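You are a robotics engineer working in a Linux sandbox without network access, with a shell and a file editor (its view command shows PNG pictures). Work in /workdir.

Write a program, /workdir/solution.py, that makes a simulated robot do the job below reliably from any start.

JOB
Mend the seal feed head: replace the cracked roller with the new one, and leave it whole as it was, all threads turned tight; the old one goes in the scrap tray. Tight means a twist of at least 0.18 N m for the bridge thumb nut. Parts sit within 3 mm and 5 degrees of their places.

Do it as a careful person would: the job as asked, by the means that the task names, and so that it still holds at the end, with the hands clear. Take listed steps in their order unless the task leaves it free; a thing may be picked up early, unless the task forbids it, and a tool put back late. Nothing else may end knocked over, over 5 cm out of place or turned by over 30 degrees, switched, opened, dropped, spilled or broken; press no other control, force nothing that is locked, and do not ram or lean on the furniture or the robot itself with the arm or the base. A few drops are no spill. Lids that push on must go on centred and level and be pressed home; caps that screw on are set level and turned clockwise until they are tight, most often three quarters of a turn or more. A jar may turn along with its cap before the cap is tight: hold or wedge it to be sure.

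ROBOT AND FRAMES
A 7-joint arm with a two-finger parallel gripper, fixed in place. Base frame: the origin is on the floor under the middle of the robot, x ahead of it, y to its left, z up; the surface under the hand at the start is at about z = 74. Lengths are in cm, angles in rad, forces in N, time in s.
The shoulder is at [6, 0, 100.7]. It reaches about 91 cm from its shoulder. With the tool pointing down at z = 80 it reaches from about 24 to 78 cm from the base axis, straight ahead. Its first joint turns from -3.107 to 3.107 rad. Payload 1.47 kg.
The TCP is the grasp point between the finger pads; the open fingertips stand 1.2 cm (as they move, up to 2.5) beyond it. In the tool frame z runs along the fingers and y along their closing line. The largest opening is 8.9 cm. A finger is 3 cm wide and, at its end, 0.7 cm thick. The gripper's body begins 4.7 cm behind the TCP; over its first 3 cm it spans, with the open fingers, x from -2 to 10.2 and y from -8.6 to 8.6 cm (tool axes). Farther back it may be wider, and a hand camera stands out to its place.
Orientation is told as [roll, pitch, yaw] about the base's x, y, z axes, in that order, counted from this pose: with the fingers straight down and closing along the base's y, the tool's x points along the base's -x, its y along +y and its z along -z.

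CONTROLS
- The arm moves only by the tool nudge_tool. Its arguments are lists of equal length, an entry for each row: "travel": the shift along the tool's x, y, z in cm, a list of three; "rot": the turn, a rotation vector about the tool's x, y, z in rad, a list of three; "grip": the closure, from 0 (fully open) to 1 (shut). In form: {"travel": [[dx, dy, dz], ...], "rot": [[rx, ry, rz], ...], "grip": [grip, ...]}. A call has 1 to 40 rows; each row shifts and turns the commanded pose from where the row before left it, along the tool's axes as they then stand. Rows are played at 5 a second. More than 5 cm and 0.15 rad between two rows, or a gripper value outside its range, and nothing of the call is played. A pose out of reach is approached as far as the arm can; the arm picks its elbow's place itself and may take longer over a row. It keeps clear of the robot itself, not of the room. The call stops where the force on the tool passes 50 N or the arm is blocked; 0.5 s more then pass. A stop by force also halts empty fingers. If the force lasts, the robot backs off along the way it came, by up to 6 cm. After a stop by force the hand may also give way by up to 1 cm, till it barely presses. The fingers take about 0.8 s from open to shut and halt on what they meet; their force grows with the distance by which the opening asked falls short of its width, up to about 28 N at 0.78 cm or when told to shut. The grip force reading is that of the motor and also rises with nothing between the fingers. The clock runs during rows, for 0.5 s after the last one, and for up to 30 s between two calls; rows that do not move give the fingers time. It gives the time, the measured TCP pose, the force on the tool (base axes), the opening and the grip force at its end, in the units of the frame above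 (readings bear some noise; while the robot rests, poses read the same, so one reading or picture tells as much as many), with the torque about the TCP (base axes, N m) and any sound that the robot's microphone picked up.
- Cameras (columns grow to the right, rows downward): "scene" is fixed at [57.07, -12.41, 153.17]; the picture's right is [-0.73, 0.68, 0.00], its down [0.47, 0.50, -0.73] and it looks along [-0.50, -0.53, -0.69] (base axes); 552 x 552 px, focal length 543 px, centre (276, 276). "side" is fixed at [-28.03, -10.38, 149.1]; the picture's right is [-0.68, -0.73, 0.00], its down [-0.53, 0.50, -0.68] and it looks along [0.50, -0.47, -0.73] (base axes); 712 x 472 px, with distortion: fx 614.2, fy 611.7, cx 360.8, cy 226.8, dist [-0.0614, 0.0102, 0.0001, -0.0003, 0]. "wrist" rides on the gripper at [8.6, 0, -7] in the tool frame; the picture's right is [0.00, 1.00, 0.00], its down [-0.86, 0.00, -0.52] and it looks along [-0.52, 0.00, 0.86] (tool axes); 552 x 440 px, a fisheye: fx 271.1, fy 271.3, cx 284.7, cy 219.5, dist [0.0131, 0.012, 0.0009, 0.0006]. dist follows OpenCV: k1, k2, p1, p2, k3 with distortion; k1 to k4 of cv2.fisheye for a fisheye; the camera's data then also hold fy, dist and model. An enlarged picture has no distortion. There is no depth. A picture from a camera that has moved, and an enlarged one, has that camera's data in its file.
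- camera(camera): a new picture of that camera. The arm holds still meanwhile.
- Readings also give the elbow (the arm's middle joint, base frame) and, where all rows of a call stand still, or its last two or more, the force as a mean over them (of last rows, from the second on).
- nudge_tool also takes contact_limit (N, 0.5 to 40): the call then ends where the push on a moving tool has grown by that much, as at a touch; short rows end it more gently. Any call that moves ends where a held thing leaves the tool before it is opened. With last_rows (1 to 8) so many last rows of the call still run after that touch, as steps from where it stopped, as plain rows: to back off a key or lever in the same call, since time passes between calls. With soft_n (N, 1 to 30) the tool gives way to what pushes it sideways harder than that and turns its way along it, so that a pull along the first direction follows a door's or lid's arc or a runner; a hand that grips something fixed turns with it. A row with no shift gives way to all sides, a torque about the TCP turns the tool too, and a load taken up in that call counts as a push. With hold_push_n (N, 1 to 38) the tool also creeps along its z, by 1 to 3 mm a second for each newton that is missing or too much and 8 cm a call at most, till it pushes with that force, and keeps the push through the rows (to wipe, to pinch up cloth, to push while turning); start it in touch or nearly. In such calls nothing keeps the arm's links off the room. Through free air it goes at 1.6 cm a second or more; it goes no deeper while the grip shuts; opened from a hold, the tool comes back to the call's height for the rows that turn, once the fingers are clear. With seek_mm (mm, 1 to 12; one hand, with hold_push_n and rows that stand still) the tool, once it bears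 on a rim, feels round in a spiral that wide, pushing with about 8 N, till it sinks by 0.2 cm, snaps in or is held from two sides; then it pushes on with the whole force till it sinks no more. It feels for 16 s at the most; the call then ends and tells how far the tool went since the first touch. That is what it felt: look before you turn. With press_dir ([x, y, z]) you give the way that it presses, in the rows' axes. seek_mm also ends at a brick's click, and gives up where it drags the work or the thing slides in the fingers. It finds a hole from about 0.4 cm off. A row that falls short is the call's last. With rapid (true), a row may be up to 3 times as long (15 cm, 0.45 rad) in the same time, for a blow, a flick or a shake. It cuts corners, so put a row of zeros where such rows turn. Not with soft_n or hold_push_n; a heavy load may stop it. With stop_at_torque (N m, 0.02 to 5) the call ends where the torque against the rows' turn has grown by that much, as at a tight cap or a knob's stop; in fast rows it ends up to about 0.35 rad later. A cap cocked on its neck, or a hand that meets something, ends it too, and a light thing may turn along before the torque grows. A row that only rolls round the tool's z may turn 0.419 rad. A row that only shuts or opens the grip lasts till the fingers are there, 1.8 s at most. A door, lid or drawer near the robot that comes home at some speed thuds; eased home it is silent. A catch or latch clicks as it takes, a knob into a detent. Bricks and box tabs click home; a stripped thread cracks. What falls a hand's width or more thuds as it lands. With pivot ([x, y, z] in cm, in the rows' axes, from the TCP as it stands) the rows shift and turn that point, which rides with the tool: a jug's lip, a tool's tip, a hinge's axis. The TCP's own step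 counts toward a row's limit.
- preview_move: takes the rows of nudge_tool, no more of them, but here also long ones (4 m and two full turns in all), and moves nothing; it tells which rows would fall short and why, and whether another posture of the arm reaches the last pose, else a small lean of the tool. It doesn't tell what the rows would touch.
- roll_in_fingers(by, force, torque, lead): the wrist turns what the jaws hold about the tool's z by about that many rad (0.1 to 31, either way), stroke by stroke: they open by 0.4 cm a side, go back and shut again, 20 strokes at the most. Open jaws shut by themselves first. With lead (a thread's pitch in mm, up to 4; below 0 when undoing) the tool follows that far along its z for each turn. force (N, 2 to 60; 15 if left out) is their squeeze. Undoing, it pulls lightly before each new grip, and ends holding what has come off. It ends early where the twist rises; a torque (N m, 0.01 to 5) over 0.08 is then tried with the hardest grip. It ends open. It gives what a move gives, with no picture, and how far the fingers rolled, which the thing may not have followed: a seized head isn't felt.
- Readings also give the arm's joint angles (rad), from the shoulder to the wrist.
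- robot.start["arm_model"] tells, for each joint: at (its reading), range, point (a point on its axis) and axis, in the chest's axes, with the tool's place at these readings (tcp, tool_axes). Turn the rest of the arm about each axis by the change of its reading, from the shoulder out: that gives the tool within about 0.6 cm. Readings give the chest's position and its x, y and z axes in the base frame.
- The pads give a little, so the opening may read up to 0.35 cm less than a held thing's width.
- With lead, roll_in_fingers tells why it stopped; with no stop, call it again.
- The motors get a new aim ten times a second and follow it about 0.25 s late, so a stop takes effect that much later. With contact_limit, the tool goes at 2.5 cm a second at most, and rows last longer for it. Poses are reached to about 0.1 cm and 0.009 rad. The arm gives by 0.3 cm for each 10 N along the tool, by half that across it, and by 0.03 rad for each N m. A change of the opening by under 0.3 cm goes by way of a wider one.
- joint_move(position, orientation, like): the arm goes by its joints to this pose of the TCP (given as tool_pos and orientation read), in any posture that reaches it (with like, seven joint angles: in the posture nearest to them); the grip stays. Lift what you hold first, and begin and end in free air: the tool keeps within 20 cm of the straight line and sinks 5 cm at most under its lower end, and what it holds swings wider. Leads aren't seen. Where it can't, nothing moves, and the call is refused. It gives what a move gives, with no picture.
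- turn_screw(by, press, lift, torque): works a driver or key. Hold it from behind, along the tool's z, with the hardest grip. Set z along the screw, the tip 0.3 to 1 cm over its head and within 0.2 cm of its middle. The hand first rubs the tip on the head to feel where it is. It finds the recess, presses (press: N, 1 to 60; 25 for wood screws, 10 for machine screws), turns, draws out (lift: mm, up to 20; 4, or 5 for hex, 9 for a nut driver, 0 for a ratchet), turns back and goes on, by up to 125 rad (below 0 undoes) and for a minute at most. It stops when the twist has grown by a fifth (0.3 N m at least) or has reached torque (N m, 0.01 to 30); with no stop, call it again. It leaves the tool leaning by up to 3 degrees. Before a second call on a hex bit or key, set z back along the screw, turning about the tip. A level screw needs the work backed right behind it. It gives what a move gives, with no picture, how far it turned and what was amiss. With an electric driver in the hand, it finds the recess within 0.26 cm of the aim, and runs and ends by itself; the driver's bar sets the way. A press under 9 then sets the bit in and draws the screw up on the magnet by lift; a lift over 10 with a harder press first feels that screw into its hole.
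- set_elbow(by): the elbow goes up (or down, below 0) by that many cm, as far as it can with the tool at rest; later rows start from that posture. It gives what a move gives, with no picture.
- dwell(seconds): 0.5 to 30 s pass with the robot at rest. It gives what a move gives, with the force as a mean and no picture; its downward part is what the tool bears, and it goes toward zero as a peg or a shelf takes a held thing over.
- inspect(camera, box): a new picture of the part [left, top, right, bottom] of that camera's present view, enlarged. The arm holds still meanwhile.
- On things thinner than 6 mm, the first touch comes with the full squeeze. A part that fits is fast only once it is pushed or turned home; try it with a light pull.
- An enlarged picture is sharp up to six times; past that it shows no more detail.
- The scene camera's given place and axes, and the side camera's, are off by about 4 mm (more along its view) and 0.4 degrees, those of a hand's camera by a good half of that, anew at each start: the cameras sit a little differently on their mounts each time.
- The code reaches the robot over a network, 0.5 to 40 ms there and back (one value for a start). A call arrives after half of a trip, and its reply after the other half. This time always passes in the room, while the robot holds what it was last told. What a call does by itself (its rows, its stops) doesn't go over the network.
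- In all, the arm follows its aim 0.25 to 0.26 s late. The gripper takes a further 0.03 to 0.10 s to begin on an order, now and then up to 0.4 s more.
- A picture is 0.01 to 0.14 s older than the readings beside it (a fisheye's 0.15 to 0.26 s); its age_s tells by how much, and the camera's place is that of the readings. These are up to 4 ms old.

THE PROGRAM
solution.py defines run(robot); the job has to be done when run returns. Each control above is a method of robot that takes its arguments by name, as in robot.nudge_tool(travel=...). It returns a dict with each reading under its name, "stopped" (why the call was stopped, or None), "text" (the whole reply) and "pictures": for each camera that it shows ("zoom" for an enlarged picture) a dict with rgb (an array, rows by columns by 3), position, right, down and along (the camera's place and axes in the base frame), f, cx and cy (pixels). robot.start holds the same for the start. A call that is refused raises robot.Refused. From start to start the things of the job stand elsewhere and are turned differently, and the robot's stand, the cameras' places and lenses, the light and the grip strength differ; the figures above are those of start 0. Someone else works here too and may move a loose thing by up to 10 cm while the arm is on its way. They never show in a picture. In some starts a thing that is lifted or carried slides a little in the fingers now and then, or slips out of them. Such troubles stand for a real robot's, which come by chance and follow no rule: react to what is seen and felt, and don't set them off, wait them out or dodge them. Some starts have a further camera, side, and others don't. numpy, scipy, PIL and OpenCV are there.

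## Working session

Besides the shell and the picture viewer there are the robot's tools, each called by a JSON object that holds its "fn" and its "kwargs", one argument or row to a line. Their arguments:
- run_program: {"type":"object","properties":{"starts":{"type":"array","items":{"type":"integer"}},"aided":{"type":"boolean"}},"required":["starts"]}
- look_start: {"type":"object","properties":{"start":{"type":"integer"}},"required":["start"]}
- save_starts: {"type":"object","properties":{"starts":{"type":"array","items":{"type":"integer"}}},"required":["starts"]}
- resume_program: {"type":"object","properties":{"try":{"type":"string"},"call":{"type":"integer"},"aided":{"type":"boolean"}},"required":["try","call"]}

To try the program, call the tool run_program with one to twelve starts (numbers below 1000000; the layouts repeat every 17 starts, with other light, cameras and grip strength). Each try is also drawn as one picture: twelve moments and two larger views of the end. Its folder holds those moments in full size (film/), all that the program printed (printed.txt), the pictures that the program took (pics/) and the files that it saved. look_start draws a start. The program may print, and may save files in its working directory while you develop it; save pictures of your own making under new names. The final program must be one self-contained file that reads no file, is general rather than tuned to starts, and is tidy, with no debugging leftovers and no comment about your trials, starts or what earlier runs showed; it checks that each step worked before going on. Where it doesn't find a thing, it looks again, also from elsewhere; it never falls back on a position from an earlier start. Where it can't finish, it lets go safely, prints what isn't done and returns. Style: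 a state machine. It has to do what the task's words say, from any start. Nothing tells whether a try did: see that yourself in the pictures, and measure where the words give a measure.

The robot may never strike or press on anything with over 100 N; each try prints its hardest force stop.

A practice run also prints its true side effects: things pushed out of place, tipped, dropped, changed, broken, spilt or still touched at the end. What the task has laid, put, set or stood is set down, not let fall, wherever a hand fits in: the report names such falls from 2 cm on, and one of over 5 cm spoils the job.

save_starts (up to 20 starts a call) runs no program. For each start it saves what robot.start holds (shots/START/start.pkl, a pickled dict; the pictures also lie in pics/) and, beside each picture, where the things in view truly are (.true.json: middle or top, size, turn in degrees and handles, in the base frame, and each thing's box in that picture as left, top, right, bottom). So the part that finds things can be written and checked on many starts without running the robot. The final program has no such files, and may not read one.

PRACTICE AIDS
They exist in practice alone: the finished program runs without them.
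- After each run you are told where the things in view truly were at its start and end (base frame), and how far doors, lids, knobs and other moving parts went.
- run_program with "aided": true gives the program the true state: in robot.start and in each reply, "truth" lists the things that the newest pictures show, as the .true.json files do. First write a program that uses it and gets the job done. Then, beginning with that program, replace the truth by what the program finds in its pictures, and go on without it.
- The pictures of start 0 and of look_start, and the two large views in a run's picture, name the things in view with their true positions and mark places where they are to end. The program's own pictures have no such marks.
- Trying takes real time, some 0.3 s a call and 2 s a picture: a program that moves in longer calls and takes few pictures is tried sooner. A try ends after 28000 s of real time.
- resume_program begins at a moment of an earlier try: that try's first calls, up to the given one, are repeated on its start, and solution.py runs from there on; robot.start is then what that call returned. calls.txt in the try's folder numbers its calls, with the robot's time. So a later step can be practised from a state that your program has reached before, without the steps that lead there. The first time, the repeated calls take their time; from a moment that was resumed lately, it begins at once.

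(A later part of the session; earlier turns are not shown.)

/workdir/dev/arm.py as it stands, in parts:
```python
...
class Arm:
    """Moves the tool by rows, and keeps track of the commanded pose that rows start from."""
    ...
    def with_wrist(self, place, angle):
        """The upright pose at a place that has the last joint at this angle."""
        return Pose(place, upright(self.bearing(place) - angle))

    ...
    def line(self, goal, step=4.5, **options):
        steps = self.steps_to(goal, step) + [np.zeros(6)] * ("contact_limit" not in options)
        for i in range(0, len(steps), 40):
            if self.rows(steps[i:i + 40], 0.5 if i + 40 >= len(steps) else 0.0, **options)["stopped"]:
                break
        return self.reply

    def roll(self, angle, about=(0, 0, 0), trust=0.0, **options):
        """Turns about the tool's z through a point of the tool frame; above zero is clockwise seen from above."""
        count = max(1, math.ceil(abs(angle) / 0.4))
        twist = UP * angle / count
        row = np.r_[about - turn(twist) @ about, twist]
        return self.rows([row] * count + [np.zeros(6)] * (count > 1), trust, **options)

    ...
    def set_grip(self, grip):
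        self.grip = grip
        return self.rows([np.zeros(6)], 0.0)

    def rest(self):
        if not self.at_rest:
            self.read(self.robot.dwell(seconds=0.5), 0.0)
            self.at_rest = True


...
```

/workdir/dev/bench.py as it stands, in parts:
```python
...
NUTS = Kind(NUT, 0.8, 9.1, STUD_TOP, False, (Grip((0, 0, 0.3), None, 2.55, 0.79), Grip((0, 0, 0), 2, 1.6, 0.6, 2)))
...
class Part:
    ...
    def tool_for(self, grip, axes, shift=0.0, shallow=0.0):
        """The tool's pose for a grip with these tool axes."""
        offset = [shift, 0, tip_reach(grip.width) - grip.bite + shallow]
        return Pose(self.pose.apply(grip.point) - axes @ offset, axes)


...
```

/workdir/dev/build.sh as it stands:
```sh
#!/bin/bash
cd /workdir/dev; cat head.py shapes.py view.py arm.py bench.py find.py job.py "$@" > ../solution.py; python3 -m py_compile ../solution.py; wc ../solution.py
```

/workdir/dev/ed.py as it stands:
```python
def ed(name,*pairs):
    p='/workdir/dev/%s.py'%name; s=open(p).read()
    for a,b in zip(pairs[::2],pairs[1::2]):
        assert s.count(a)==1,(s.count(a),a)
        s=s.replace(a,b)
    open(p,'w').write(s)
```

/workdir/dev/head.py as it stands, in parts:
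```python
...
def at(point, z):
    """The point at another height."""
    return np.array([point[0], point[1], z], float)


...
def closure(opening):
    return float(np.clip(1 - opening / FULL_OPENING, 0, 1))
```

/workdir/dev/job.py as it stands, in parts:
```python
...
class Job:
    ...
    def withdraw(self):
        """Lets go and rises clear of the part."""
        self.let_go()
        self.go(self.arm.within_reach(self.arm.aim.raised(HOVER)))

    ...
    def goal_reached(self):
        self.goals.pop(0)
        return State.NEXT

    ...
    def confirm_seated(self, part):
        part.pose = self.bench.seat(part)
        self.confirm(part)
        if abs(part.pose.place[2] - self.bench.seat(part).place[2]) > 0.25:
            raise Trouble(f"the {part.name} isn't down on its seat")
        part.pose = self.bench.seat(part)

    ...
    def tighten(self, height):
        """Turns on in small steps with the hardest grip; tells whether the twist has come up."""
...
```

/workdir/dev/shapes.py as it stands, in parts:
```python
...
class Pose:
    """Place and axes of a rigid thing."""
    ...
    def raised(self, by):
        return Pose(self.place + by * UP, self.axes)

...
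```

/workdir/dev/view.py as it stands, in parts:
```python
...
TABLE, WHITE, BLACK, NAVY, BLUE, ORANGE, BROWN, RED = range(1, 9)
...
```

```bash
cd /workdir/dev; python3 - <<'E'
from ed import ed
ed('job','''        """Pulls lightly on the nut."""
        return bool(self.arm.line(self.arm.aim.raised(0.45), 0.1, contact_limit=4)["stopped"])
''','''        """Pulls lightly on the nut; tells whether it resists or stays down."""
        arm, before = self.arm, self.arm.pose.place[2]
        stopped = arm.line(arm.aim.raised(0.45), 0.1, contact_limit=4)["stopped"]
        return bool(stopped) or arm.pose.place[2] - before < 0.08
''')
E
./build.sh; sed -n 95,190p view.py; cat find.py
```

```text
 1716  9045 80294 ../solution.py
        """Per pixel, its colour's name; the table serves as the measure of cast and brightness."""
        cast = np.clip(self.table_hue - [0.05, -0.215], -0.07, 0.07)
        red, blue, light = np.moveaxis(self.hues - [*cast, 0], -1, 0)
        offset = self.hues[..., :2] - self.table_hue
        table = (np.abs(offset[..., 0]) < 0.075) & (np.abs(offset[..., 1]) < 0.07)
        light = light - (np.median(light[table]) if table.mean() > 0.03 else math.log(160))
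        grey = (np.abs(red) < 0.14) & (blue > -0.2) & (blue < 0.16)
        return np.select(
            [table & (light > -0.8),
             (red < -0.5) & (blue > 0.4),
             (red > 0.68) & (blue > -0.4),
             (red > 0.36) & (blue < np.where((red > 0.38) & (light > -0.45), -0.3, -0.52)),
             (red > np.where(light < -0.4, 0.2, 0.3)) & (blue < -0.2),
             (red < -0.14) & (blue > 0.08),
             grey & (light > -0.5),
             grey],
            [TABLE, BLUE, RED, ORANGE, BROWN, NAVY, WHITE, BLACK], 0)

    def mask(self, colour):
        """Pixels of a colour; for rollers with the brass bush that they enclose."""
        mask = (self.labels == colour).astype(np.uint8)
        if colour in (ORANGE, BROWN):
            mask = cv2.morphologyEx(mask, cv2.MORPH_OPEN, np.ones((3, 3), np.uint8))
            outlines = cv2.findContours(mask, cv2.RETR_EXTERNAL, cv2.CHAIN_APPROX_SIMPLE)[0]
            cv2.drawContours(mask, outlines, -1, 1, cv2.FILLED)
        return mask * ~self.hidden

    def evidence(self, colour):
        """Per pixel, how much it speaks for (1) or against (-1) a thing of this colour lying there."""
        against = np.where(np.isin(self.labels, (TABLE, NAVY, RED)), -1.0, -0.3)
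        return (np.where(self.mask(colour), 1.0, against) * ~self.hidden).astype(np.float32)

    def hide(self, mask, colours=None):
        """Leaves a part of the picture, or some colours in it, out of account."""
        mask = cv2.dilate(mask, np.ones((5, 5), np.uint8)).astype(bool)
        self.hidden = self.hidden | (mask if colours is None else mask & np.isin(self.labels, colours))


def climb(score, twist, moves, step):
    """Follows the score uphill, in steps along the allowed moves and their pairs."""
    steps = grid(*[[0, -1, 1]] * len(moves))
    around = step * steps[np.abs(steps).sum(1) <= 2] @ moves
    for _ in range(15):
        scores = score(twist + around)
        if scores.argmax() == 0:
            break
        twist = twist + around[scores.argmax()]
    return twist, scores.max()


def fit_edges(views, shape, pose, moves, reach, fine=True):
    """The pose near the given one whose edges match the pictures best, and how well (0 to 1)."""
    edges = [shape.edges(pose, view) for view in views]
    total = sum(edge.shape[1] for edge in edges)
    if total < 20:
        return pose, 0.0

    def scorer(width):
        def score(twists):
            match = np.zeros(len(twists))
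            for view, (points, tangents) in zip(views, edges):
                if len(points):
                    match += view.contrast(pose.variants(twists, points), tangents @ pose.axes.T, width).sum(1)
            return match / total
        return score

    count = min(math.ceil(reach / 0.12), int(2500 ** (1 / len(moves)) / 2))
    twists = grid(*[np.linspace(-reach, reach, 2 * count + 1)] * len(moves)) @ moves
    scores = scorer(max(0.09, 0.6 * reach / count))(twists)
    if not fine:
        return pose.moved(twists[scores.argmax()]), scores.max()
    results = []
    for twist in twists[np.argsort(-scores)[:4]]:
        for width, step in ((0.08, 0.06), (0.045, 0.03), (0.03, 0.012)):
            twist, score = climb(scorer(width), twist, moves, step)
        results.append((score, twist))
    score, twist = max(results, key=lambda result: result[0])
    return pose.moved(twist), score


def fit_region(views, shape, colour, poses, moves, keep=4):
    """Of these poses, the few that cover the colour best once nudged; each with its cover (-1 to 1)."""
    shrink = [max(1, int(view.scale(poses[0].place) / 12)) for view in views]
    evidence = [cv2.resize(view.evidence(colour), tuple(view.size // by), interpolation=cv2.INTER_AREA)
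                for view, by in zip(views, shrink)]

    def tally(pose):
        masks = [view.silhouette(shape, pose, by).view(bool) for view, by in zip(views, shrink)]
        inside = np.concatenate([image[mask] for image, mask in zip(evidence, masks)])
        return inside.sum(), np.count_nonzero(inside)

    results = []
    for pose in sorted(poses, key=lambda pose: -tally(pose)[0])[:keep]:
        twist = np.zeros(6)
        for step in (0.6, 0.25, 0.1):
            twist, _ = climb(lambda twists: np.array([tally(pose.moved(t))[0] for t in twists]), twist, moves, step)


# ---------------------------------------------------------------- finding parts

def sightings(views, part, bench):
    """Places where wide views show something of the part's colour and size, likeliest first."""
    found = []
    for view in views:
        mask, centre = view.mask(part.colour), bench.head.place
        for floor, reach in ((0, 60), (PLATE_TOP, 12), (BRIDGE_TOP, 12)):
            z = bench.table + floor + part.kind.half_height
            if part.kind is BRIDGES:
                spots = [(min(area / 40, 1), pose.place) for pose, _, area in patches(view, mask, centre, reach, z, 8)]
            else:
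                spots = round_spots(view, mask, centre, reach, z, min(part.shape.radius, 2.4))
            for strength, place in spots:
                over_head = PLATE.distance(bench.head.local(at(place, bench.table + PLATE_TOP))) < 1
                around = view.sample(view.mask(TABLE), at(place, bench.table) + circle(7, 0)[0], np.nan)
                on_table = floor == 0 and (around > 0.5).sum() > 0.2 * np.isfinite(around).sum()
                if over_head or on_table and bench.arm.slack(Pose(place, TOOL_DOWN)) > -10:
                    found.append((strength - gap(place, (part.pose or bench.head).place) / 60, place))
    return [place for _, place in sorted(found, key=lambda spot: -spot[0])]


def attitudes(kind):
    """Ways in which a part may lie, coarsely."""
    if kind is BRIDGES:
        angles = grid([0, -0.5, 0.5, math.pi / 2], [0, -0.2, 0.2, -0.45, 0.45], np.arange(0, math.pi, 0.1))
        return Rotation.from_euler("xyz", angles).as_matrix()
    tilts = np.arange(0, 5 if kind.two_faced else 9) * math.pi / 8
    return [turn(tilt * heading(yaw)) for tilt in tilts
            for yaw in np.linspace(0, 2 * math.pi, max(1, round(16 * math.sin(tilt))), endpoint=False)]


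def free_moves(part, pose):
    """Shifts, and the turns that change the part's looks."""
    axes = pose.axes.T / [[1.2], [9], [9]] if part.kind is BRIDGES else pose.axes.T[:2] / part.shape.radius
    return np.vstack([SHIFTS, np.hstack([np.zeros_like(axes), axes])])


def densest_point(views, part, near, table):
    """The point, near a place and up to the head's height, that all views show most in the part's colour."""
    ticks = np.arange(-5, 5.1, 0.4)
    points = at(near, table) + grid(ticks, ticks, np.arange(0.5, 11, 0.4))
    share = 1.0
    for view in views:
        mask = view.mask(part.colour).astype(np.float32)
        mask = cv2.resize(mask, tuple(view.size // 4), interpolation=cv2.INTER_AREA)
        mask = cv2.GaussianBlur(mask, (0, 0), 0.125 * part.shape.radius * view.scale(near))
        share *= view.sample(cv2.resize(mask, tuple(view.size)), points) + 0.02
    return points[share.argmax()]


def locate(views, part, near, table):
    """A part's pose, however it lies, from views of it from several sides; None if it isn't there."""
    shape, middle = part.shape, densest_point(views, part, near, table)
    fits = fit_region(views, shape, part.colour, [Pose(middle, axes) for axes in attitudes(part.kind)], SHIFTS,
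                      keep=8 if part.kind is BRIDGES else 3)
    (likeliest, cover), guesses = fits[0], [pose for pose, _ in fits]
    if cover < 0.1:
        return None
    if part.kind is not BRIDGES:
        rough = [fit_edges(views, shape, Pose(likeliest.place, axes), SHIFTS, 0.36, fine=False)
                 for axes in attitudes(part.kind)]
        guesses += [pose for pose, _ in sorted(rough, key=lambda fit: -fit[1])[:6]]

    def refined(pose):
        for reach in (0.3, 0.1):
            pose, score = fit_edges(views, shape, pose, free_moves(part, pose), reach)
        return pose, score

    pose, score = max(map(refined, guesses), key=lambda fit: fit[1])
    if part.kind.two_faced and pose.axes[2, 2] < 0:
        pose = pose @ FLIP
    if part.pose is not None and pose.axes[:, 0] @ part.pose.axes[:, 0] < 0:
        pose = pose @ level(ZERO, math.pi)
    flat = level(pose.place, pose.yaw)
    if np.abs(pose.apply(shape.skin) - flat.apply(shape.skin)).max() < 0.25:
        pose, _ = fit_edges(views, shape, flat, SHIFTS, 0.1)
    return pose if score > 0.41 else None
```

```bash
cd /workdir/dev; cat bench.py
```

```text
# ---------------------------------------------------------------- what is on the bench, and plans made on that

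TABLE_HEIGHT = 74.0
CRUISE, HOVER = 14.5, 5.0
FLIP = Pose(ZERO, turn([math.pi, 0, 0]))


@dataclass(frozen=True)
class Grip:
    """A way to hold a part: at a point, across one of its axes (None: any diameter), the tips `bite` past it."""
    point: tuple
    across: object
    width: float
    bite: float
    cost: float = 0.0


@dataclass(frozen=True)
class Kind:
    """What like parts share. The first grip is the plain one, with which a part is put on its pin."""
    shape: Shape
    half_height: float
    seat_height: float
    pin_top: float
    two_faced: bool
    grips: tuple


ROLLERS = Kind(ROLLER, 1.2, 4.7, AXLE_TOP, True, (Grip((0, 0, 0), None, 5.0, 0.75), Grip((0, 0, 0), 2, 2.4, 0.8, 1)))
FLANGES = Kind(FLANGE, 0.6, 6.5, AXLE_TOP, False,
               (Grip((0, 0, 0.25), None, 2.1, 0.36), Grip((0, 0, -0.46), None, 5.6, 0.5, 1),
                Grip((0, 0, 0), 2, 1.2, 0.6, 2)))
NUTS = Kind(NUT, 0.8, 9.1, STUD_TOP, False, (Grip((0, 0, 0.3), None, 2.55, 0.79), Grip((0, 0, 0), 2, 1.6, 0.6, 2)))
BRIDGES = Kind(BRIDGE, 0.5, 7.8, STUD_TOP, True,
               tuple(Grip((x, 0, 0), across, width, 0.32, abs(x) / 3)
                     for x in (0, -2, 2, -4, 4, -6, 6, -7.7, 7.7) for across, width in ((1, 2.4), (2, 1.0))))


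@dataclass(eq=False)
class Part:
    name: str
    kind: Kind
    colour: int
    seat_x: float
    pose: Pose = None

    @property
    def shape(self):
        return self.kind.shape

    @property
    def slides(self):
        """The moves that leave it lying as it lies."""
        return slides_and_yaw(9) if self.kind is BRIDGES else SLIDES

    def tool_for(self, grip, axes, shift=0.0, shallow=0.0):
        """The tool's pose for a grip with these tool axes."""
        offset = [shift, 0, tip_reach(grip.width) - grip.bite + shallow]
        return Pose(self.pose.apply(grip.point) - axes @ offset, axes)


def tool_across(line, pitch):
    """Tool axes that close along a line, and lean about it from as upright as that allows."""
    down = unit(line[2] * line - UP)
    return np.column_stack([np.cross(line, down), line, down]) @ turn([0, pitch, 0])


def righting(kind, hold):
    """How the tool has to lean to set a held part down flat, as far as it may lean; and the tilt that remains."""
    axis = hold.axes[:, 2]
    options = []
    for face in (axis, -axis) if kind.two_faced else (axis,):
        wanted = unit(np.cross(face, -UP) + [0, 1e-6, 0]) * angle_between(face, -UP)
        lean = np.clip(wanted, [-0.35, -0.65, 0], [0.35, 1.1, 0])
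        options.append((turn(lean), angle_between(turn(lean) @ face, -UP)))
    return min(options, key=lambda option: option[1])


def lowest(shape, pose):
    return pose.apply(shape.skin)[:, 2].min()


def tightness(room):
    """What it costs to have only so much room."""
    return 2.5 * max(0.0, 1.2 - room) if room > 0.1 else math.inf


def cheapest(candidates, surcharge):
    """Of (cost, plan) pairs, the plan that costs least with its surcharge; None if none can be had."""
    best = (math.inf, None)
    for cost, plan in sorted(candidates, key=lambda candidate: candidate[0])[:3000]:
        if cost >= best[0]:
            break
        cost += surcharge(plan)
        if cost < best[0]:
            best = (cost, plan)
    return best[1]


class Bench:
    """Where things are believed to be, and where the hand can go among them."""

    def __init__(self, arm):
        self.arm = arm
        self.head = self.tray = self.leaflet = self.cells = self.bare = None
        self.nuts = [Part("first nut", NUTS, BLACK, STUD_X), Part("second nut", NUTS, BLACK, -STUD_X)]
        self.bridge, self.flange = Part("bridge", BRIDGES, BLUE, 0), Part("flange", FLANGES, WHITE, AXLE_X)
        self.old, self.new = Part("cracked roller", ROLLERS, BROWN, AXLE_X), Part("new roller", ROLLERS, ORANGE, AXLE_X)
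        self.parts = self.nuts + [self.bridge, self.flange, self.old, self.new]

    @property
    def table(self):
        return self.head.place[2]

    @property
    def work_axes(self):
        """The upright tool whose fingers close across the head."""
        poses = [Pose(self.head.place, upright(self.head.yaw + half)) for half in (math.pi, 0)]
        return min(poses, key=lambda pose: abs(self.arm.wrist_angle(pose))).axes

    def seat(self, part):
        """The part's pose in the whole head."""
        return self.head @ Pose([part.seat_x, 0, part.kind.seat_height])

    def supports(self, part, pose):
        """Whether the part could lie at rest there."""
        return lowest(part.shape, pose) < self.table + 1.3 or self.clearance(part.shape, pose, part) < 0.6

    def on_pin(self, part):
        offset = part.pose.place - self.seat(part).place
        return math.hypot(*offset[:2]) < 0.35 and -0.3 < offset[2] < 5 and part.pose.axes[2, 2] > 0.99

    def in_tray(self, part):
        skin = self.tray.local(part.pose.apply(part.shape.skin))
        return bool((np.abs(skin[:, :2]) < [7.2, 5.7]).all() and skin[:, 2].min() < TRAY_FLOOR + 0.6)

    def things(self, but=None):
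        """Shape and pose of all that is known."""
        known = [(HEAD, self.head), (TRAY, self.tray), (LEAFLET, self.leaflet)]
        known += [(part.shape, part.pose) for part in self.parts if part is not but]
        return [(shape, pose) for shape, pose in known if pose is not None]

    def distance(self, points, but=None):
        return np.min([shape.distance(pose.local(points)) for shape, pose in self.things(but)], 0)

    def clearance(self, shape, pose, but=None):
        return min(separation(shape, pose, *thing) for thing in self.things(but))

    def hand_clearance(self, tool, opening, part):
        """The room that hand and forearm have on their way down to this pose."""
        hand = hand_shape(round(opening, 1))
        room = min(self.clearance(hand, tool.raised(height), part) for height in (0, 2, 4))
        return min(room, 0.35 * (self.distance(self.arm.forearm(tool), part).min() - 6))

    def reaches(self, tool):
        """Whether the arm takes this pose, and the one over it, with ease."""
        wrist = tool.apply([0, 0, -Arm.WRIST_BACK])
        return (min(self.arm.slack(tool), self.arm.slack(tool.raised(HOVER))) > 0
                and abs(self.arm.wrist_angle(tool)) < 2.5 and min(gap(wrist, ZERO), gap(tool.place, ZERO)) > 26)

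    def roomy(self, point):
        """Whether the hand may turn freely with its TCP here."""
        return self.leaflet is None or LEAFLET.distance(self.leaflet.local(point + 7 * UP)) > 12.5

    def stand(self, pose):
        """The pose, drawn toward the head till the hand is free, and then within reach."""
        for _ in range(40):
            if not self.roomy(pose.place) or gap(pose.place, ZERO) < 28:
                pose = Pose(pose.place + unit(at(self.head.place - pose.place, 0)), pose.axes)
        return self.arm.within_reach(pose)

    def lookouts(self, around):
        """Poses from which to look for something, beginning over a point."""
        places = [around] * 3 + list(self.head.apply(circle(20, 0, count=4)[0]))
        poses = [self.arm.with_wrist(at(place, self.table + 24), angle)
                 for place, angle in zip(places, (0, 2.1, -2.1, 0, 2.1, 0, -2.1))]
        return [self.stand(pose) for pose in poses]

    def chart(self, views):
        """Notes where the views show bare table around the head."""
        self.cells = plan_points(self.head.place, 40, self.table, 1.0)
        self.bare = np.any([view.sample(view.mask(TABLE), self.cells) > 0.9 for view in views], 0)

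    def shun(self, place):
        """Takes a place off the chart."""
        self.bare &= np.linalg.norm((self.cells - place)[..., :2], axis=-1) > 3

    def parking_spots(self, part):
        """Places of bare table for a part: (cost, point). Near the head is good, under a carrying path is not."""
        room = cv2.distanceTransform(np.pad(self.bare, 1).astype(np.uint8), cv2.DIST_L2, 5)[1:-1, 1:-1][::2, ::2]
        cells = self.cells[::2, ::2]
        room = np.minimum(room, self.distance(cells + UP, part))
        cost = 0.1 * np.linalg.norm(cells - self.head.place, axis=-1)
        cost += 0.3 * np.maximum(0, min(part.shape.radius + 5, 9) - room)
        for end in (self.tray, self.new.pose):
            cost += np.maximum(0, 1 - gap_to_path(cells, self.head.place, end.place) / 7)
        usable = room > min(part.shape.radius + 3.5, 6.5)
        slack = [self.arm.slack(Pose(cell + CRUISE * UP, TOOL_DOWN)) for cell in cells[usable]]
        spots = [(price + 0.15 * max(0.0, 10 - left), cell)
                 for price, left, cell in zip(cost[usable], slack, cells[usable]) if left > 0]
        return sorted(spots, key=lambda spot: spot[0])[:150]

    def tray_spots(self):
        return [(0.5 * math.hypot(*offset[:2]), self.tray.apply(offset))
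                for offset in grid([-2, 0, 2], [-1, 0, 1], [TRAY_FLOOR])]

    def plan_set_down(self, part, hold, opening, spots, margin):
        """The tool's pose at which the held part, or else a fingertip, touches down on one of the spots."""
        lean, _ = righting(part.kind, hold)
        hand = hand_shape(round(opening, 1))
        candidates = []
        for swing, pitch in grid(np.arange(-5, 7) * math.pi / 6, [0, -0.2, 0.2] if margin == 0 else [0]):
            axes = turn(swing * UP) @ self.work_axes @ turn([0, pitch, 0]) @ lean
            origin = Pose(-axes @ hold.place, axes)
            height = -min(lowest(part.shape, origin @ hold), lowest(hand, origin))
            for cost, spot in spots:
                tool = Pose(origin.place + spot + height * UP, axes)
                if self.reaches(tool):
                    candidates.append((cost + 0.3 * abs(swing) + 8 * abs(pitch), tool))

        def surcharge(tool):
            above = tool.raised(1.2)
            room = self.clearance(part.shape, above @ hold, part) - margin
            return tightness(min(room, self.hand_clearance(above, opening + 1.5, part)) if room > 0 else room)

        return cheapest(candidates, surcharge)

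    def closing_lines(self, part, grip):
        """The nearly level directions in which the fingers can close for a grip."""
        axis = part.pose.axes[:, 2]
        if grip.across is not None:
            lines = [sign * part.pose.axes[:, grip.across] for sign in (1, -1)]
        else:
            first = unit(np.cross(axis, self.work_axes[:, 0] if abs(axis[2]) > 0.99 else UP))
            lines = turn(np.outer(np.arange(24) * math.pi / 12, axis)) @ first
        return [line for line in lines if abs(line[2]) < (0.3 if grip.across is None else 0.6)]

    def approaches(self, part, grip):
        """Tool poses that give a grip: upright or leaning, centred or not, deep or shallow; each with its cost."""
        shut = hand_shape(grip.width)
        usual = self.work_axes[:, 1]
        if part.kind is BRIDGES:
            usual = part.pose.axes @ self.head.axes.T @ usual
        for line in self.closing_lines(part, grip):
            for pitch in (0, 0.15, -0.15, 0.3, -0.3, 0.45, -0.45, 0.6, -0.6, 0.85, 1.05):
                axes = tool_across(line, pitch)
                if not self.reaches(part.tool_for(grip, axes)):
                    continue
                cost = 1.2 * abs(pitch) + 1.5 * (pitch != 0) + 3 * abs(line[2]) + 0.15 * angle_between(line, usual)
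                for shift, shallow in grid([0, -0.55, 0.55, -1.05, 1.05], [0, 0.3, 0.55]):
                    tool = part.tool_for(grip, axes, shift, shallow)
                    if shallow <= grip.bite - 0.15 and lowest(shut, tool) >= self.table + 0.1:
                        yield cost + 0.8 * abs(shift) + 2 * shallow, tool

    def plan_grasp(self, part):
        """The tool's pose, the grip and the opening with which to take a part; None if there is no way."""
        plain = part.kind.grips[0]
        if self.on_pin(part):
            return part.tool_for(plain, self.work_axes), plain, plain.width + 1.7
        candidates = []
        for grip in part.kind.grips:
            for cost, tool in self.approaches(part, grip):
                hold = tool.inverse() @ part.pose
                lean, tilt = righting(part.kind, hold)
                landing = Pose(ZERO, TOOL_DOWN @ lean)
                fall = max(0.0, lowest(part.shape, landing @ hold) - lowest(hand_shape(grip.width), landing))
                cost += grip.cost + 6 * tilt + fall
                candidates += [(cost, (tool, grip, grip.width + 1.7)), (cost + 1, (tool, grip, grip.width + 0.9))]

        def surcharge(plan):
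            tool, grip, opening = plan
            shut = hand_shape(round(grip.width + 0.3, 1))
            room = self.clearance(shut, tool, part)
            if room < 0.1 or separation(shut, tool, part.shape, part.pose) < 0.05:
                return math.inf
            sight = np.linspace(tool.apply(HAND_CAMERA), part.pose.place, 12)[:-2]
            hidden = self.distance(sight, part).min() < 0.8
            return tightness(min(room, self.hand_clearance(tool, opening, part))) + 2 * hidden

        return cheapest(candidates, surcharge)

    def way_out(self, part, tool, opening):
        """The level shift that takes a held part from under whatever overhangs it."""
        def room(shift):
            return min(self.clearance(part.shape, Pose(part.pose.place + shift + height * UP, part.pose.axes), part)
                       for height in np.arange(0.4, 4, 0.6))

        if room(ZERO) > -0.1:
            return ZERO
        shifts = [(length, shift) for length in np.arange(0.6, 5, 0.6) for shift in circle(length, 0, count=12)[0]]
        shift = cheapest(shifts, lambda shift: tightness(
            min(room(shift), self.hand_clearance(Pose(tool.place + shift, tool.axes), opening, part))))
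        return ZERO if shift is None else shift
```

{"fn": "run_program", "kwargs": {
  "starts": [1000,1001,1002,1003,1004,1005,1006,1007,1008]
}}

```text
start 1000: the program ran to its end; ended at 916 s after 609 calls; force stops 0; side effects: none; picture: runs/019_start1000/film.png
truly, at the start (base frame, cm): new roller middle [73.3, -8.1, 75.2], turned 113.0 degrees; knurled feed roller middle [65.0, 17.5, 79.3], turned -90.0 degrees; guide flange middle [65.0, 22.5, 80.5], turned -90.0 degrees; axle bridge middle [65.0, 20.0, 81.8], turned -90.0 degrees; bridge thumb nut middle [65.0, 27.8, 83.1], turned -90.0 degrees; bridge thumb nut middle [65.0, 12.2, 83.1], turned -90.0 degrees; cracked roller middle [65.0, 22.5, 78.7], turned -90.0 degrees; scrap top [56.9, 0.9, 74.4], turned -73.0 degrees; scrap tray middle [56.9, 0.9, 75.5], turned -73.0 degrees
truly, at the end (base frame, cm): new roller middle [65.0, 22.5, 78.7], turned 113.0 degrees; knurled feed roller middle [65.0, 17.5, 79.3], turned -90.0 degrees; guide flange middle [65.0, 22.6, 80.5], turned -132.0 degrees; axle bridge middle [65.0, 20.0, 81.8], turned -90.0 degrees; bridge thumb nut middle [65.0, 27.8, 83.1], turned -22.0 degrees; bridge thumb nut middle [65.0, 12.2, 83.1], turned -20.0 degrees; cracked roller middle [57.1, 0.6, 75.6], turned -120.0 degrees; scrap top [56.9, 0.9, 74.4], turned -73.0 degrees; scrap tray middle [56.9, 0.9, 75.5], turned -73.0 degrees
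grasp: the flange has moved
The feed head is mended.

start 1001: the program ran to its end; ended at 858 s after 555 calls; force stops 0; side effects: none; picture: runs/019_start1001/film.png
truly, at the start (base frame, cm): new roller middle [56.8, 10.9, 75.2], turned -5.0 degrees; knurled feed roller middle [65.0, -2.5, 79.3], turned -90.0 degrees; guide flange middle [65.0, 2.5, 80.5], turned -90.0 degrees; axle bridge middle [65.0, 0.0, 81.8], turned -90.0 degrees; bridge thumb nut middle [65.0, 7.8, 83.1], turned -90.0 degrees; bridge thumb nut middle [65.0, -7.8, 83.1], turned -90.0 degrees; cracked roller middle [65.0, 2.5, 78.7], turned -90.0 degrees; scrap top [47.1, -21.3, 74.4], turned -81.0 degrees; scrap tray middle [47.1, -21.3, 75.5], turned -81.0 degrees
truly, at the end (base frame, cm): new roller middle [65.0, 2.5, 78.7], turned -8.0 degrees; knurled feed roller middle [65.0, -2.5, 79.3], turned -90.0 degrees; guide flange middle [65.1, 2.5, 80.5], turned -90.0 degrees; axle bridge middle [65.0, 0.0, 81.8], turned -90.0 degrees; bridge thumb nut middle [65.0, 7.8, 83.1], turned -15.0 degrees; bridge thumb nut middle [65.0, -7.8, 83.1], turned -32.0 degrees; cracked roller middle [46.9, -21.9, 75.6], turned -150.0 degrees; scrap top [47.1, -21.3, 74.4], turned -81.0 degrees; scrap tray middle [47.1, -21.3, 75.5], turned -81.0 degrees
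The feed head is mended.

start 1002: the program ran to its end; ended at 798 s after 543 calls; force stops 0; side effects: none; picture: runs/019_start1002/film.png
truly, at the start (base frame, cm): new roller middle [81.5, 17.1, 75.2], turned 70.0 degrees; knurled feed roller middle [70.0, 17.5, 79.3], turned -90.0 degrees; guide flange middle [70.0, 22.5, 80.5], turned -90.0 degrees; axle bridge middle [70.0, 20.0, 81.8], turned -90.0 degrees; bridge thumb nut middle [70.0, 27.8, 83.1], turned -90.0 degrees; bridge thumb nut middle [70.0, 12.2, 83.1], turned -90.0 degrees; cracked roller middle [70.0, 22.5, 78.7], turned -90.0 degrees; scrap top [75.7, 1.5, 74.4], turned -53.0 degrees
truly, at the end (base frame, cm): new roller middle [70.0, 22.5, 78.7], turned 116.0 degrees; knurled feed roller middle [70.0, 17.5, 79.3], turned -90.0 degrees; guide flange middle [70.0, 22.5, 80.5], turned -75.0 degrees; axle bridge middle [70.0, 20.0, 81.8], turned -90.0 degrees; bridge thumb nut middle [70.0, 27.8, 83.1], turned -19.0 degrees; bridge thumb nut middle [70.0, 12.2, 83.1], turned -14.0 degrees; cracked roller middle [75.9, 1.3, 75.6], turned -120.0 degrees; scrap top [75.7, 1.5, 74.4], turned -53.0 degrees; scrap tray middle [75.7, 1.5, 75.5], turned -53.0 degrees; leaflet middle [100.1, 27.5, 87.3], turned -80.0 degrees
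The feed head is mended.

start 1003: the program ran to its end; ended at 752 s after 499 calls; force stops 0; side effects: none; picture: runs/019_start1003/film.png
truly, at the start (base frame, cm): new roller middle [5.7, -69.4, 75.2], turned 152.0 degrees; knurled feed roller middle [17.5, -60.0, 79.3], turned -180.0 degrees; guide flange middle [22.5, -60.0, 80.5], turned 180.0 degrees; axle bridge middle [20.0, -60.0, 81.8], turned -180.0 degrees; bridge thumb nut middle [27.8, -60.0, 83.1], turned -180.0 degrees; bridge thumb nut middle [12.2, -60.0, 83.1], turned -180.0 degrees; cracked roller middle [22.5, -60.0, 78.7], turned 180.0 degrees; scrap top [-0.3, -55.0, 74.4], turned 139.0 degrees
truly, at the end (base frame, cm): new roller middle [22.5, -60.0, 78.7], turned 152.0 degrees; knurled feed roller middle [17.5, -60.0, 79.3], turned -180.0 degrees; guide flange middle [22.5, -60.1, 80.5], turned -180.0 degrees; axle bridge middle [20.0, -60.0, 81.8], turned 180.0 degrees; bridge thumb nut middle [27.8, -60.0, 83.1], turned -114.0 degrees; bridge thumb nut middle [12.2, -60.0, 83.1], turned -108.0 degrees; cracked roller middle [-0.5, -54.9, 75.6], turned -150.0 degrees; scrap top [-0.3, -55.0, 74.4], turned 139.0 degrees; scrap tray middle [-0.3, -55.0, 75.5], turned 139.0 degrees; leaflet middle [26.5, -87.8, 87.3], turned -180.0 degrees
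The feed head is mended.

start 1004: the program ran to its end; ended at 893 s after 587 calls; force stops 0; side effects: none; picture: runs/019_start1004/film.png
truly, at the start (base frame, cm): new roller middle [74.2, -11.0, 75.2], turned -103.0 degrees; knurled feed roller middle [65.0, 12.5, 79.3], turned -90.0 degrees; guide flange middle [65.0, 17.5, 80.5], turned -90.0 degrees; axle bridge middle [65.0, 15.0, 81.8], turned -90.0 degrees; bridge thumb nut middle [65.0, 22.8, 83.1], turned -90.0 degrees; bridge thumb nut middle [65.0, 7.2, 83.1], turned -90.0 degrees; cracked roller middle [65.0, 17.5, 78.7], turned -90.0 degrees; scrap top [58.0, -11.1, 74.4], turned -59.0 degrees; scrap tray middle [58.0, -11.1, 75.5], turned -59.0 degrees
truly, at the end (base frame, cm): new roller middle [65.0, 17.5, 78.7], turned -12.0 degrees; knurled feed roller middle [65.0, 12.5, 79.3], turned -90.0 degrees; guide flange middle [65.0, 17.6, 80.5], turned -91.0 degrees; axle bridge middle [65.1, 14.9, 81.8], turned -90.0 degrees; bridge thumb nut middle [65.0, 22.8, 83.1], turned -28.0 degrees; bridge thumb nut middle [65.0, 7.2, 83.1], turned -19.0 degrees; cracked roller middle [58.0, -11.6, 75.6], turned -120.0 degrees; scrap top [58.0, -11.1, 74.4], turned -59.0 degrees; scrap tray middle [58.0, -11.1, 75.5], turned -59.0 degrees
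grasp: the new roller isn't where it was
The feed head is mended.

start 1005: the program ran to its end; ended at 782 s after 529 calls; force stops 0; side effects: none; picture: runs/019_start1005/film.png
truly, at the start (base frame, cm): new roller middle [53.4, 14.2, 75.2], turned -178.0 degrees; knurled feed roller middle [65.0, 17.5, 79.3], turned -90.0 degrees; guide flange middle [65.0, 22.5, 80.5], turned -90.0 degrees; axle bridge middle [65.0, 20.0, 81.8], turned -90.0 degrees; bridge thumb nut middle [65.0, 27.8, 83.1], turned -90.0 degrees; bridge thumb nut middle [65.0, 12.2, 83.1], turned -90.0 degrees; cracked roller middle [65.0, 22.5, 78.7], turned -90.0 degrees; scrap top [50.4, -7.8, 74.4], turned -121.0 degrees; scrap tray middle [50.4, -7.8, 75.5], turned -121.0 degrees
truly, at the end (base frame, cm): new roller middle [65.0, 22.5, 78.7], turned -178.0 degrees; knurled feed roller middle [65.0, 17.5, 79.3], turned -90.0 degrees; guide flange middle [65.0, 22.6, 80.5], turned -90.0 degrees; axle bridge middle [65.0, 20.0, 81.8], turned -90.0 degrees; bridge thumb nut middle [65.0, 27.8, 83.1], turned -18.0 degrees; bridge thumb nut middle [65.0, 12.2, 83.1], turned -33.0 degrees; cracked roller middle [50.2, -8.5, 75.6], turned -60.0 degrees; scrap top [50.4, -7.8, 74.4], turned -121.0 degrees; scrap tray middle [50.4, -7.8, 75.5], turned -121.0 degrees
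The feed head is mended.

start 1006: the program ran to its end; ended at 1026 s after 628 calls; force stops 0; side effects: none; picture: runs/019_start1006/film.png
truly, at the start (base frame, cm): new roller middle [72.4, 8.7, 75.2], turned -90.0 degrees; knurled feed roller middle [65.0, 22.5, 79.3], turned -90.0 degrees; guide flange middle [65.0, 27.5, 80.5], turned -90.0 degrees; axle bridge middle [65.0, 25.0, 81.8], turned -90.0 degrees; bridge thumb nut middle [65.0, 32.8, 83.1], turned -90.0 degrees; bridge thumb nut middle [65.0, 17.2, 83.1], turned -90.0 degrees; cracked roller middle [65.0, 27.5, 78.7], turned -90.0 degrees; scrap top [53.9, -1.5, 74.4], turned -56.0 degrees; scrap tray middle [53.9, -1.5, 75.5], turned -56.0 degrees
truly, at the end (base frame, cm): new roller middle [65.0, 27.5, 78.7], turned -90.0 degrees; knurled feed roller middle [65.0, 22.5, 79.3], turned -90.0 degrees; guide flange middle [65.0, 27.6, 80.5], turned -90.0 degrees; axle bridge middle [65.0, 25.1, 81.8], turned -90.0 degrees; bridge thumb nut middle [65.0, 32.8, 83.1], turned -20.0 degrees; bridge thumb nut middle [65.0, 17.2, 83.1], turned -94.0 degrees; cracked roller middle [53.8, -2.0, 75.6], turned -120.0 degrees; scrap top [53.9, -1.5, 74.4], turned -56.0 degrees; scrap tray middle [53.9, -1.5, 75.5], turned -56.0 degrees
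park: the second nut slipped out of the fingers
The feed head is mended.

start 1007: the program ran to its end; ended at 968 s after 608 calls; force stops 0; side effects: none; picture: runs/019_start1007/film.png
truly, at the start (base frame, cm): new roller middle [66.6, -32.3, 75.2], turned -12.0 degrees; knurled feed roller middle [65.0, -2.5, 79.3], turned -90.0 degrees; guide flange middle [65.0, 2.5, 80.5], turned -90.0 degrees; axle bridge middle [65.0, 0.0, 81.8], turned -90.0 degrees; bridge thumb nut middle [65.0, 7.8, 83.1], turned -90.0 degrees; bridge thumb nut middle [65.0, -7.8, 83.1], turned -90.0 degrees; cracked roller middle [65.0, 2.5, 78.7], turned -90.0 degrees; scrap top [65.1, -19.3, 74.4], turned 77.0 degrees
truly, at the end (base frame, cm): new roller middle [65.1, 2.5, 78.7], turned -55.0 degrees; knurled feed roller middle [65.0, -2.5, 79.3], turned -90.0 degrees; guide flange middle [65.1, 2.6, 80.5], turned -90.0 degrees; axle bridge middle [65.0, 0.0, 81.8], turned -90.0 degrees; bridge thumb nut middle [65.0, 7.8, 83.1], turned -18.0 degrees; bridge thumb nut middle [65.0, -7.8, 83.1], turned -20.0 degrees; cracked roller middle [65.2, -19.8, 75.6], turned -155.0 degrees; scrap top [65.1, -19.3, 74.4], turned 77.0 degrees; scrap tray middle [65.1, -19.3, 75.5], turned 77.0 degrees; leaflet middle [95.7, -7.4, 87.3], turned -84.0 degrees
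grasp: the new roller isn't where it was
lift: the new roller slipped out of the fingers
The feed head is mended.

start 1008: the program ran to its end; ended at 783 s after 550 calls; force stops 0; side effects: none; picture: runs/019_start1008/film.png
truly, at the start (base frame, cm): new roller middle [63.7, 6.8, 75.2], turned -125.0 degrees; knurled feed roller middle [65.0, 17.5, 79.3], turned -90.0 degrees; guide flange middle [65.0, 22.5, 80.5], turned -90.0 degrees; axle bridge middle [65.0, 20.0, 81.8], turned -90.0 degrees; bridge thumb nut middle [65.0, 27.8, 83.1], turned -90.0 degrees; bridge thumb nut middle [65.0, 12.2, 83.1], turned -90.0 degrees; cracked roller middle [65.0, 22.5, 78.7], turned -90.0 degrees; scrap top [48.6, 2.8, 74.4], turned -71.0 degrees
truly, at the end (base frame, cm): new roller middle [65.0, 22.5, 78.7], turned -140.0 degrees; knurled feed roller middle [65.0, 17.5, 79.3], turned -90.0 degrees; guide flange middle [65.0, 22.6, 80.5], turned -90.0 degrees; axle bridge middle [65.0, 20.1, 81.8], turned -90.0 degrees; bridge thumb nut middle [65.0, 27.8, 83.1], turned -21.0 degrees; bridge thumb nut middle [65.0, 12.2, 83.1], turned -19.0 degrees; cracked roller middle [48.6, 2.5, 75.6], turned -120.0 degrees; scrap top [48.6, 2.8, 74.4], turned -71.0 degrees; scrap tray middle [48.6, 2.8, 75.5], turned -71.0 degrees
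The feed head is mended.
```

```bash
cd /workdir; ls runs/019_start1006; tail -45 runs/019_start1006/calls.txt | cut -c1-220; cat runs/019_start1006/printed.txt
```

```text
calls.txt
film
film.png
pics
printed.txt
solution.py
584 974.7 s nudge_tool
585 977.6 s nudge_tool
586 978.6 s nudge_tool
587 980.2 s nudge_tool
588 983.2 s nudge_tool
589 984.3 s nudge_tool
590 987.5 s nudge_tool
591 988.4 s nudge_tool
592 990.1 s nudge_tool
593 992.3 s nudge_tool
594 993.2 s nudge_tool
595 995.2 s nudge_tool
596 996.1 s nudge_tool
597 997.2 s nudge_tool
598 998.0 s nudge_tool
599 998.7 s nudge_tool
600 999.5 s nudge_tool
601 1000.2 s nudge_tool
602 1001.0 s nudge_tool
603 1001.9 s nudge_tool
604 1002.6 s nudge_tool
605 1004.1 s nudge_tool
606 1004.8 s nudge_tool
607 1005.6 s nudge_tool
608 1006.5 s nudge_tool
609 1008.0 s nudge_tool
610 1008.7 s nudge_tool
611 1010.9 s nudge_tool
612 1012.0 s nudge_tool
613 1013.0 s dwell
614 1013.1 s inspect
615 1015.5 s nudge_tool
616 1016.5 s dwell
617 1016.6 s camera
618 1018.6 s nudge_tool
619 1019.7 s dwell
620 1019.7 s camera
621 1019.8 s camera
622 1020.0 s camera
623 1024.5 s nudge_tool
624 1025.5 s dwell
625 1025.6 s camera
626 1025.7 s camera
627 1025.8 s camera
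628 1026.5 s inspect
park: the second nut slipped out of the fingers
The feed head is mended.
```

View /workdir/runs/019_start1006/film.png

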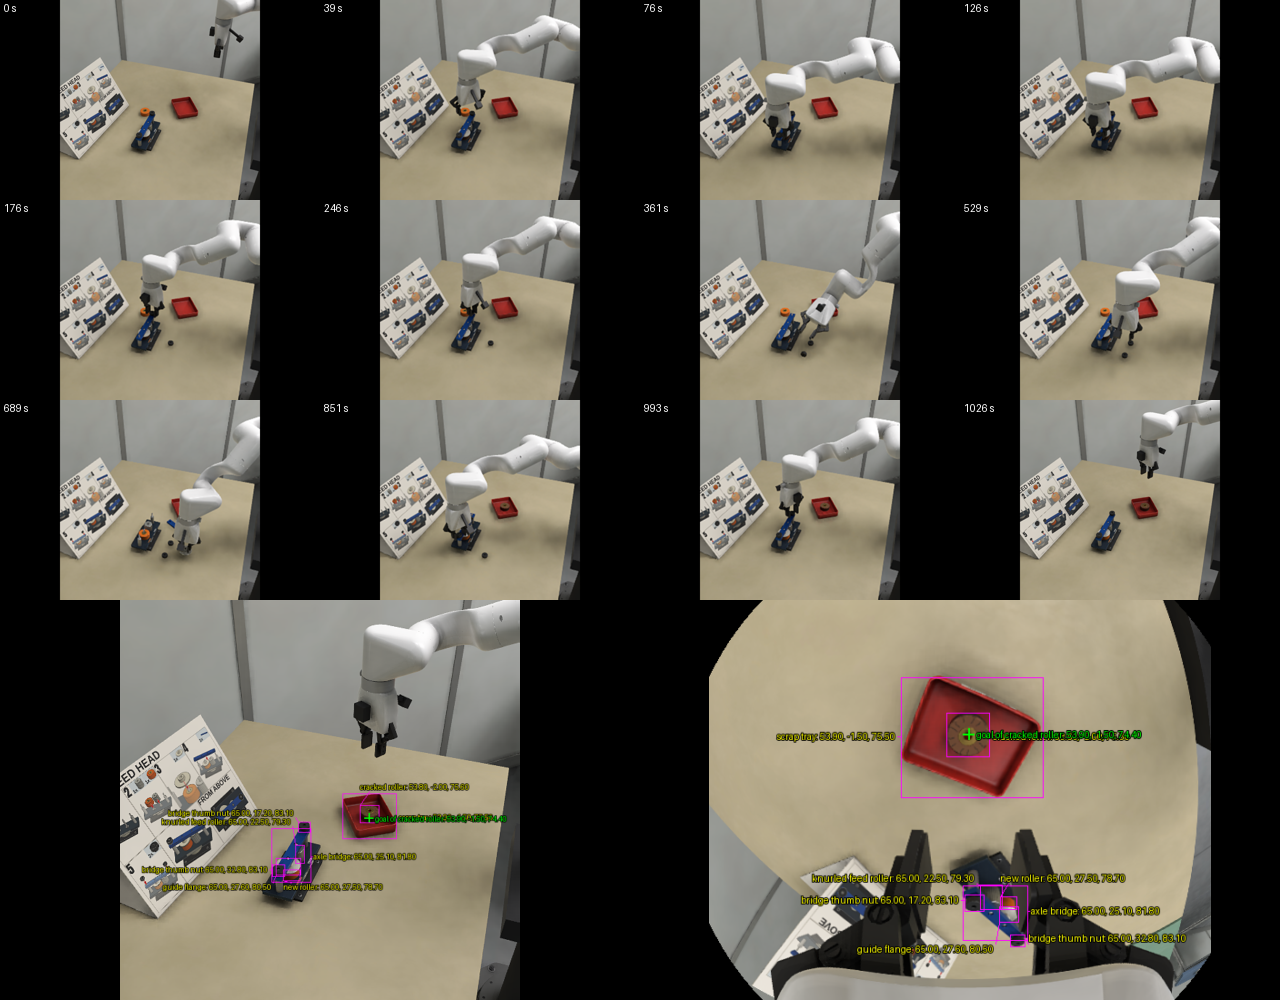

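```bash
cd /workdir/dev; python3 - <<'E'
from ed import ed
ed('job','''            if arm.roll(2 * self.STROKE, stop_at_torque=0.12)["stopped"] and self.tighten(height):
                self.withdraw()
                self.confirm_seated(nut)
                return self.goal_reached()
''','''            twist = self.tighten(height) if arm.roll(2 * self.STROKE, stop_at_torque=0.12)["stopped"] else 0.0
            if twist > self.ENOUGH:
                self.withdraw()
                self.confirm_seated(nut)
                print(f"The {nut.name} is tight at {twist:.2f} N m.")
                return self.goal_reached()
''','''        """Turns on in small steps with the hardest grip; tells whether the twist has come up."""
''','''        """Turns on in small steps with the hardest grip; tells how far the twist has come up."""
''','''                return True
        return np.convolve(twists, np.ones(3) / 3).max() > self.ENOUGH
''','''                return np.mean(twists[-2:])
        return np.convolve(twists, np.ones(3) / 3).max()
''')
E
cat > probe.py <<'E'


# ---- practice only: how hard are the nuts to turn once the job is done?
def run(robot):
    arm = Arm(robot)
    for y, sense in ((17.2, 1), (32.8, 1), (17.2, -1), (32.8, -1)):
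        nut = Part("nut", NUTS, BLACK, 0, Pose([65.0, y, 83.1]))
        tool = nut.tool_for(NUTS.grips[0], arm.with_wrist(nut.pose.place, 0).axes)
        arm.grip = closure(4.2)
        arm.line(Pose(at(arm.aim.place, 92), arm.aim.axes)); arm.line(Pose(at(tool.place, 92), tool.axes))
        arm.line(tool.raised(3), 1.0); arm.line(tool, 0.5, contact_limit=5); arm.line(tool, 1.0); arm.line(tool, 1.0)
        arm.set_grip(1.0)
        out = []
        for _ in range(14):
            arm.roll(0.02 * sense); arm.rest()
            r = robot.camera(camera="wrist")
            t = min((t for t in r["truth"] if "nut" in t["name"] and "centre" in t), key=lambda t: abs(t["centre"][1] - y))
            out.append("%.2f/%s" % (arm.reply["ft_torque"][2], [v for k, v in t.items() if "turn" in k or "yaw" in k]))
            if arm.reply["ft_torque"][2] > 0.3: break
        print(y, sense, *out)
        arm.set_grip(closure(4.2))
E
./build.sh probe.py
```

```text
 1739  9185 81526 ../solution.py
```

{"fn": "resume_program", "kwargs": {
  "try": "019_start1006",
  "call": 628,
  "aided": true
}}

```text
start 1006: the program ran to its end; ended at 1150 s after 200 calls; force stops 0; side effects: none; picture: runs/020_start1006/film.png
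truly, at the start (base frame, cm): new roller middle [72.4, 8.7, 75.2], turned -90.0 degrees; knurled feed roller middle [65.0, 22.5, 79.3], turned -90.0 degrees; guide flange middle [65.0, 27.5, 80.5], turned -90.0 degrees; axle bridge middle [65.0, 25.0, 81.8], turned -90.0 degrees; bridge thumb nut middle [65.0, 32.8, 83.1], turned -90.0 degrees; bridge thumb nut middle [65.0, 17.2, 83.1], turned -90.0 degrees; cracked roller middle [65.0, 27.5, 78.7], turned -90.0 degrees; scrap top [53.9, -1.5, 74.4], turned -56.0 degrees; scrap tray middle [53.9, -1.5, 75.5], turned -56.0 degrees
truly, at the end (base frame, cm): new roller middle [65.0, 27.5, 78.7], turned -90.0 degrees; knurled feed roller middle [65.1, 22.5, 79.3], turned -92.0 degrees; guide flange middle [43.6, 38.6, 74.6], turned -91.0 degrees; axle bridge middle [51.2, 15.0, 74.5], turned -30.0 degrees; bridge thumb nut middle [53.2, 25.2, 74.8], turned -54.0 degrees; bridge thumb nut middle [50.1, 29.3, 74.8], turned -114.0 degrees; cracked roller middle [53.8, -2.0, 75.6], turned -120.0 degrees; scrap top [53.9, -1.5, 74.4], turned -56.0 degrees; leaflet middle [95.1, 25.3, 87.3], turned -96.0 degrees; scrap tray middle [53.9, -1.5, 75.5], turned -56.0 degrees
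17.2 1 0.13/[-54.0] 0.11/[-54.0] 0.16/[-54.0] 0.13/[-54.0] 0.19/[-54.0] 0.15/[-54.0] 0.11/[-54.0] 0.11/[-54.0] 0.17/[-54.0] 0.13/[-54.0] 0.16/[-54.0] 0.16/[-54.0] 0.12/[-54.0] 0.06/[-54.0]
32.8 1 0.09/[-114.0] 0.03/[-114.0] 0.10/[-114.0] 0.07/[-114.0] 0.10/[-114.0] 0.10/[-114.0] 0.09/[-114.0] 0.05/[-114.0] 0.06/[-114.0] 0.09/[-114.0] 0.11/[-114.0] 0.15/[-114.0] 0.14/[-114.0] 0.18/[-114.0]
17.2 -1 -0.16/[-54.0] -0.17/[-54.0] -0.16/[-54.0] -0.06/[-54.0] -0.13/[-54.0] -0.11/[-54.0] -0.13/[-54.0] -0.13/[-54.0] -0.15/[-54.0] -0.16/[-54.0] -0.15/[-54.0] -0.10/[-54.0] -0.16/[-54.0] -0.16/[-54.0]
32.8 -1 -0.14/[-114.0] -0.14/[-114.0] -0.12/[-114.0] -0.05/[-114.0] -0.13/[-114.0] -0.09/[-114.0] -0.08/[-114.0] -0.11/[-114.0] -0.06/[-114.0] -0.10/[-114.0] -0.11/[-114.0] -0.08/[-114.0] -0.12/[-114.0] -0.14/[-114.0]
```

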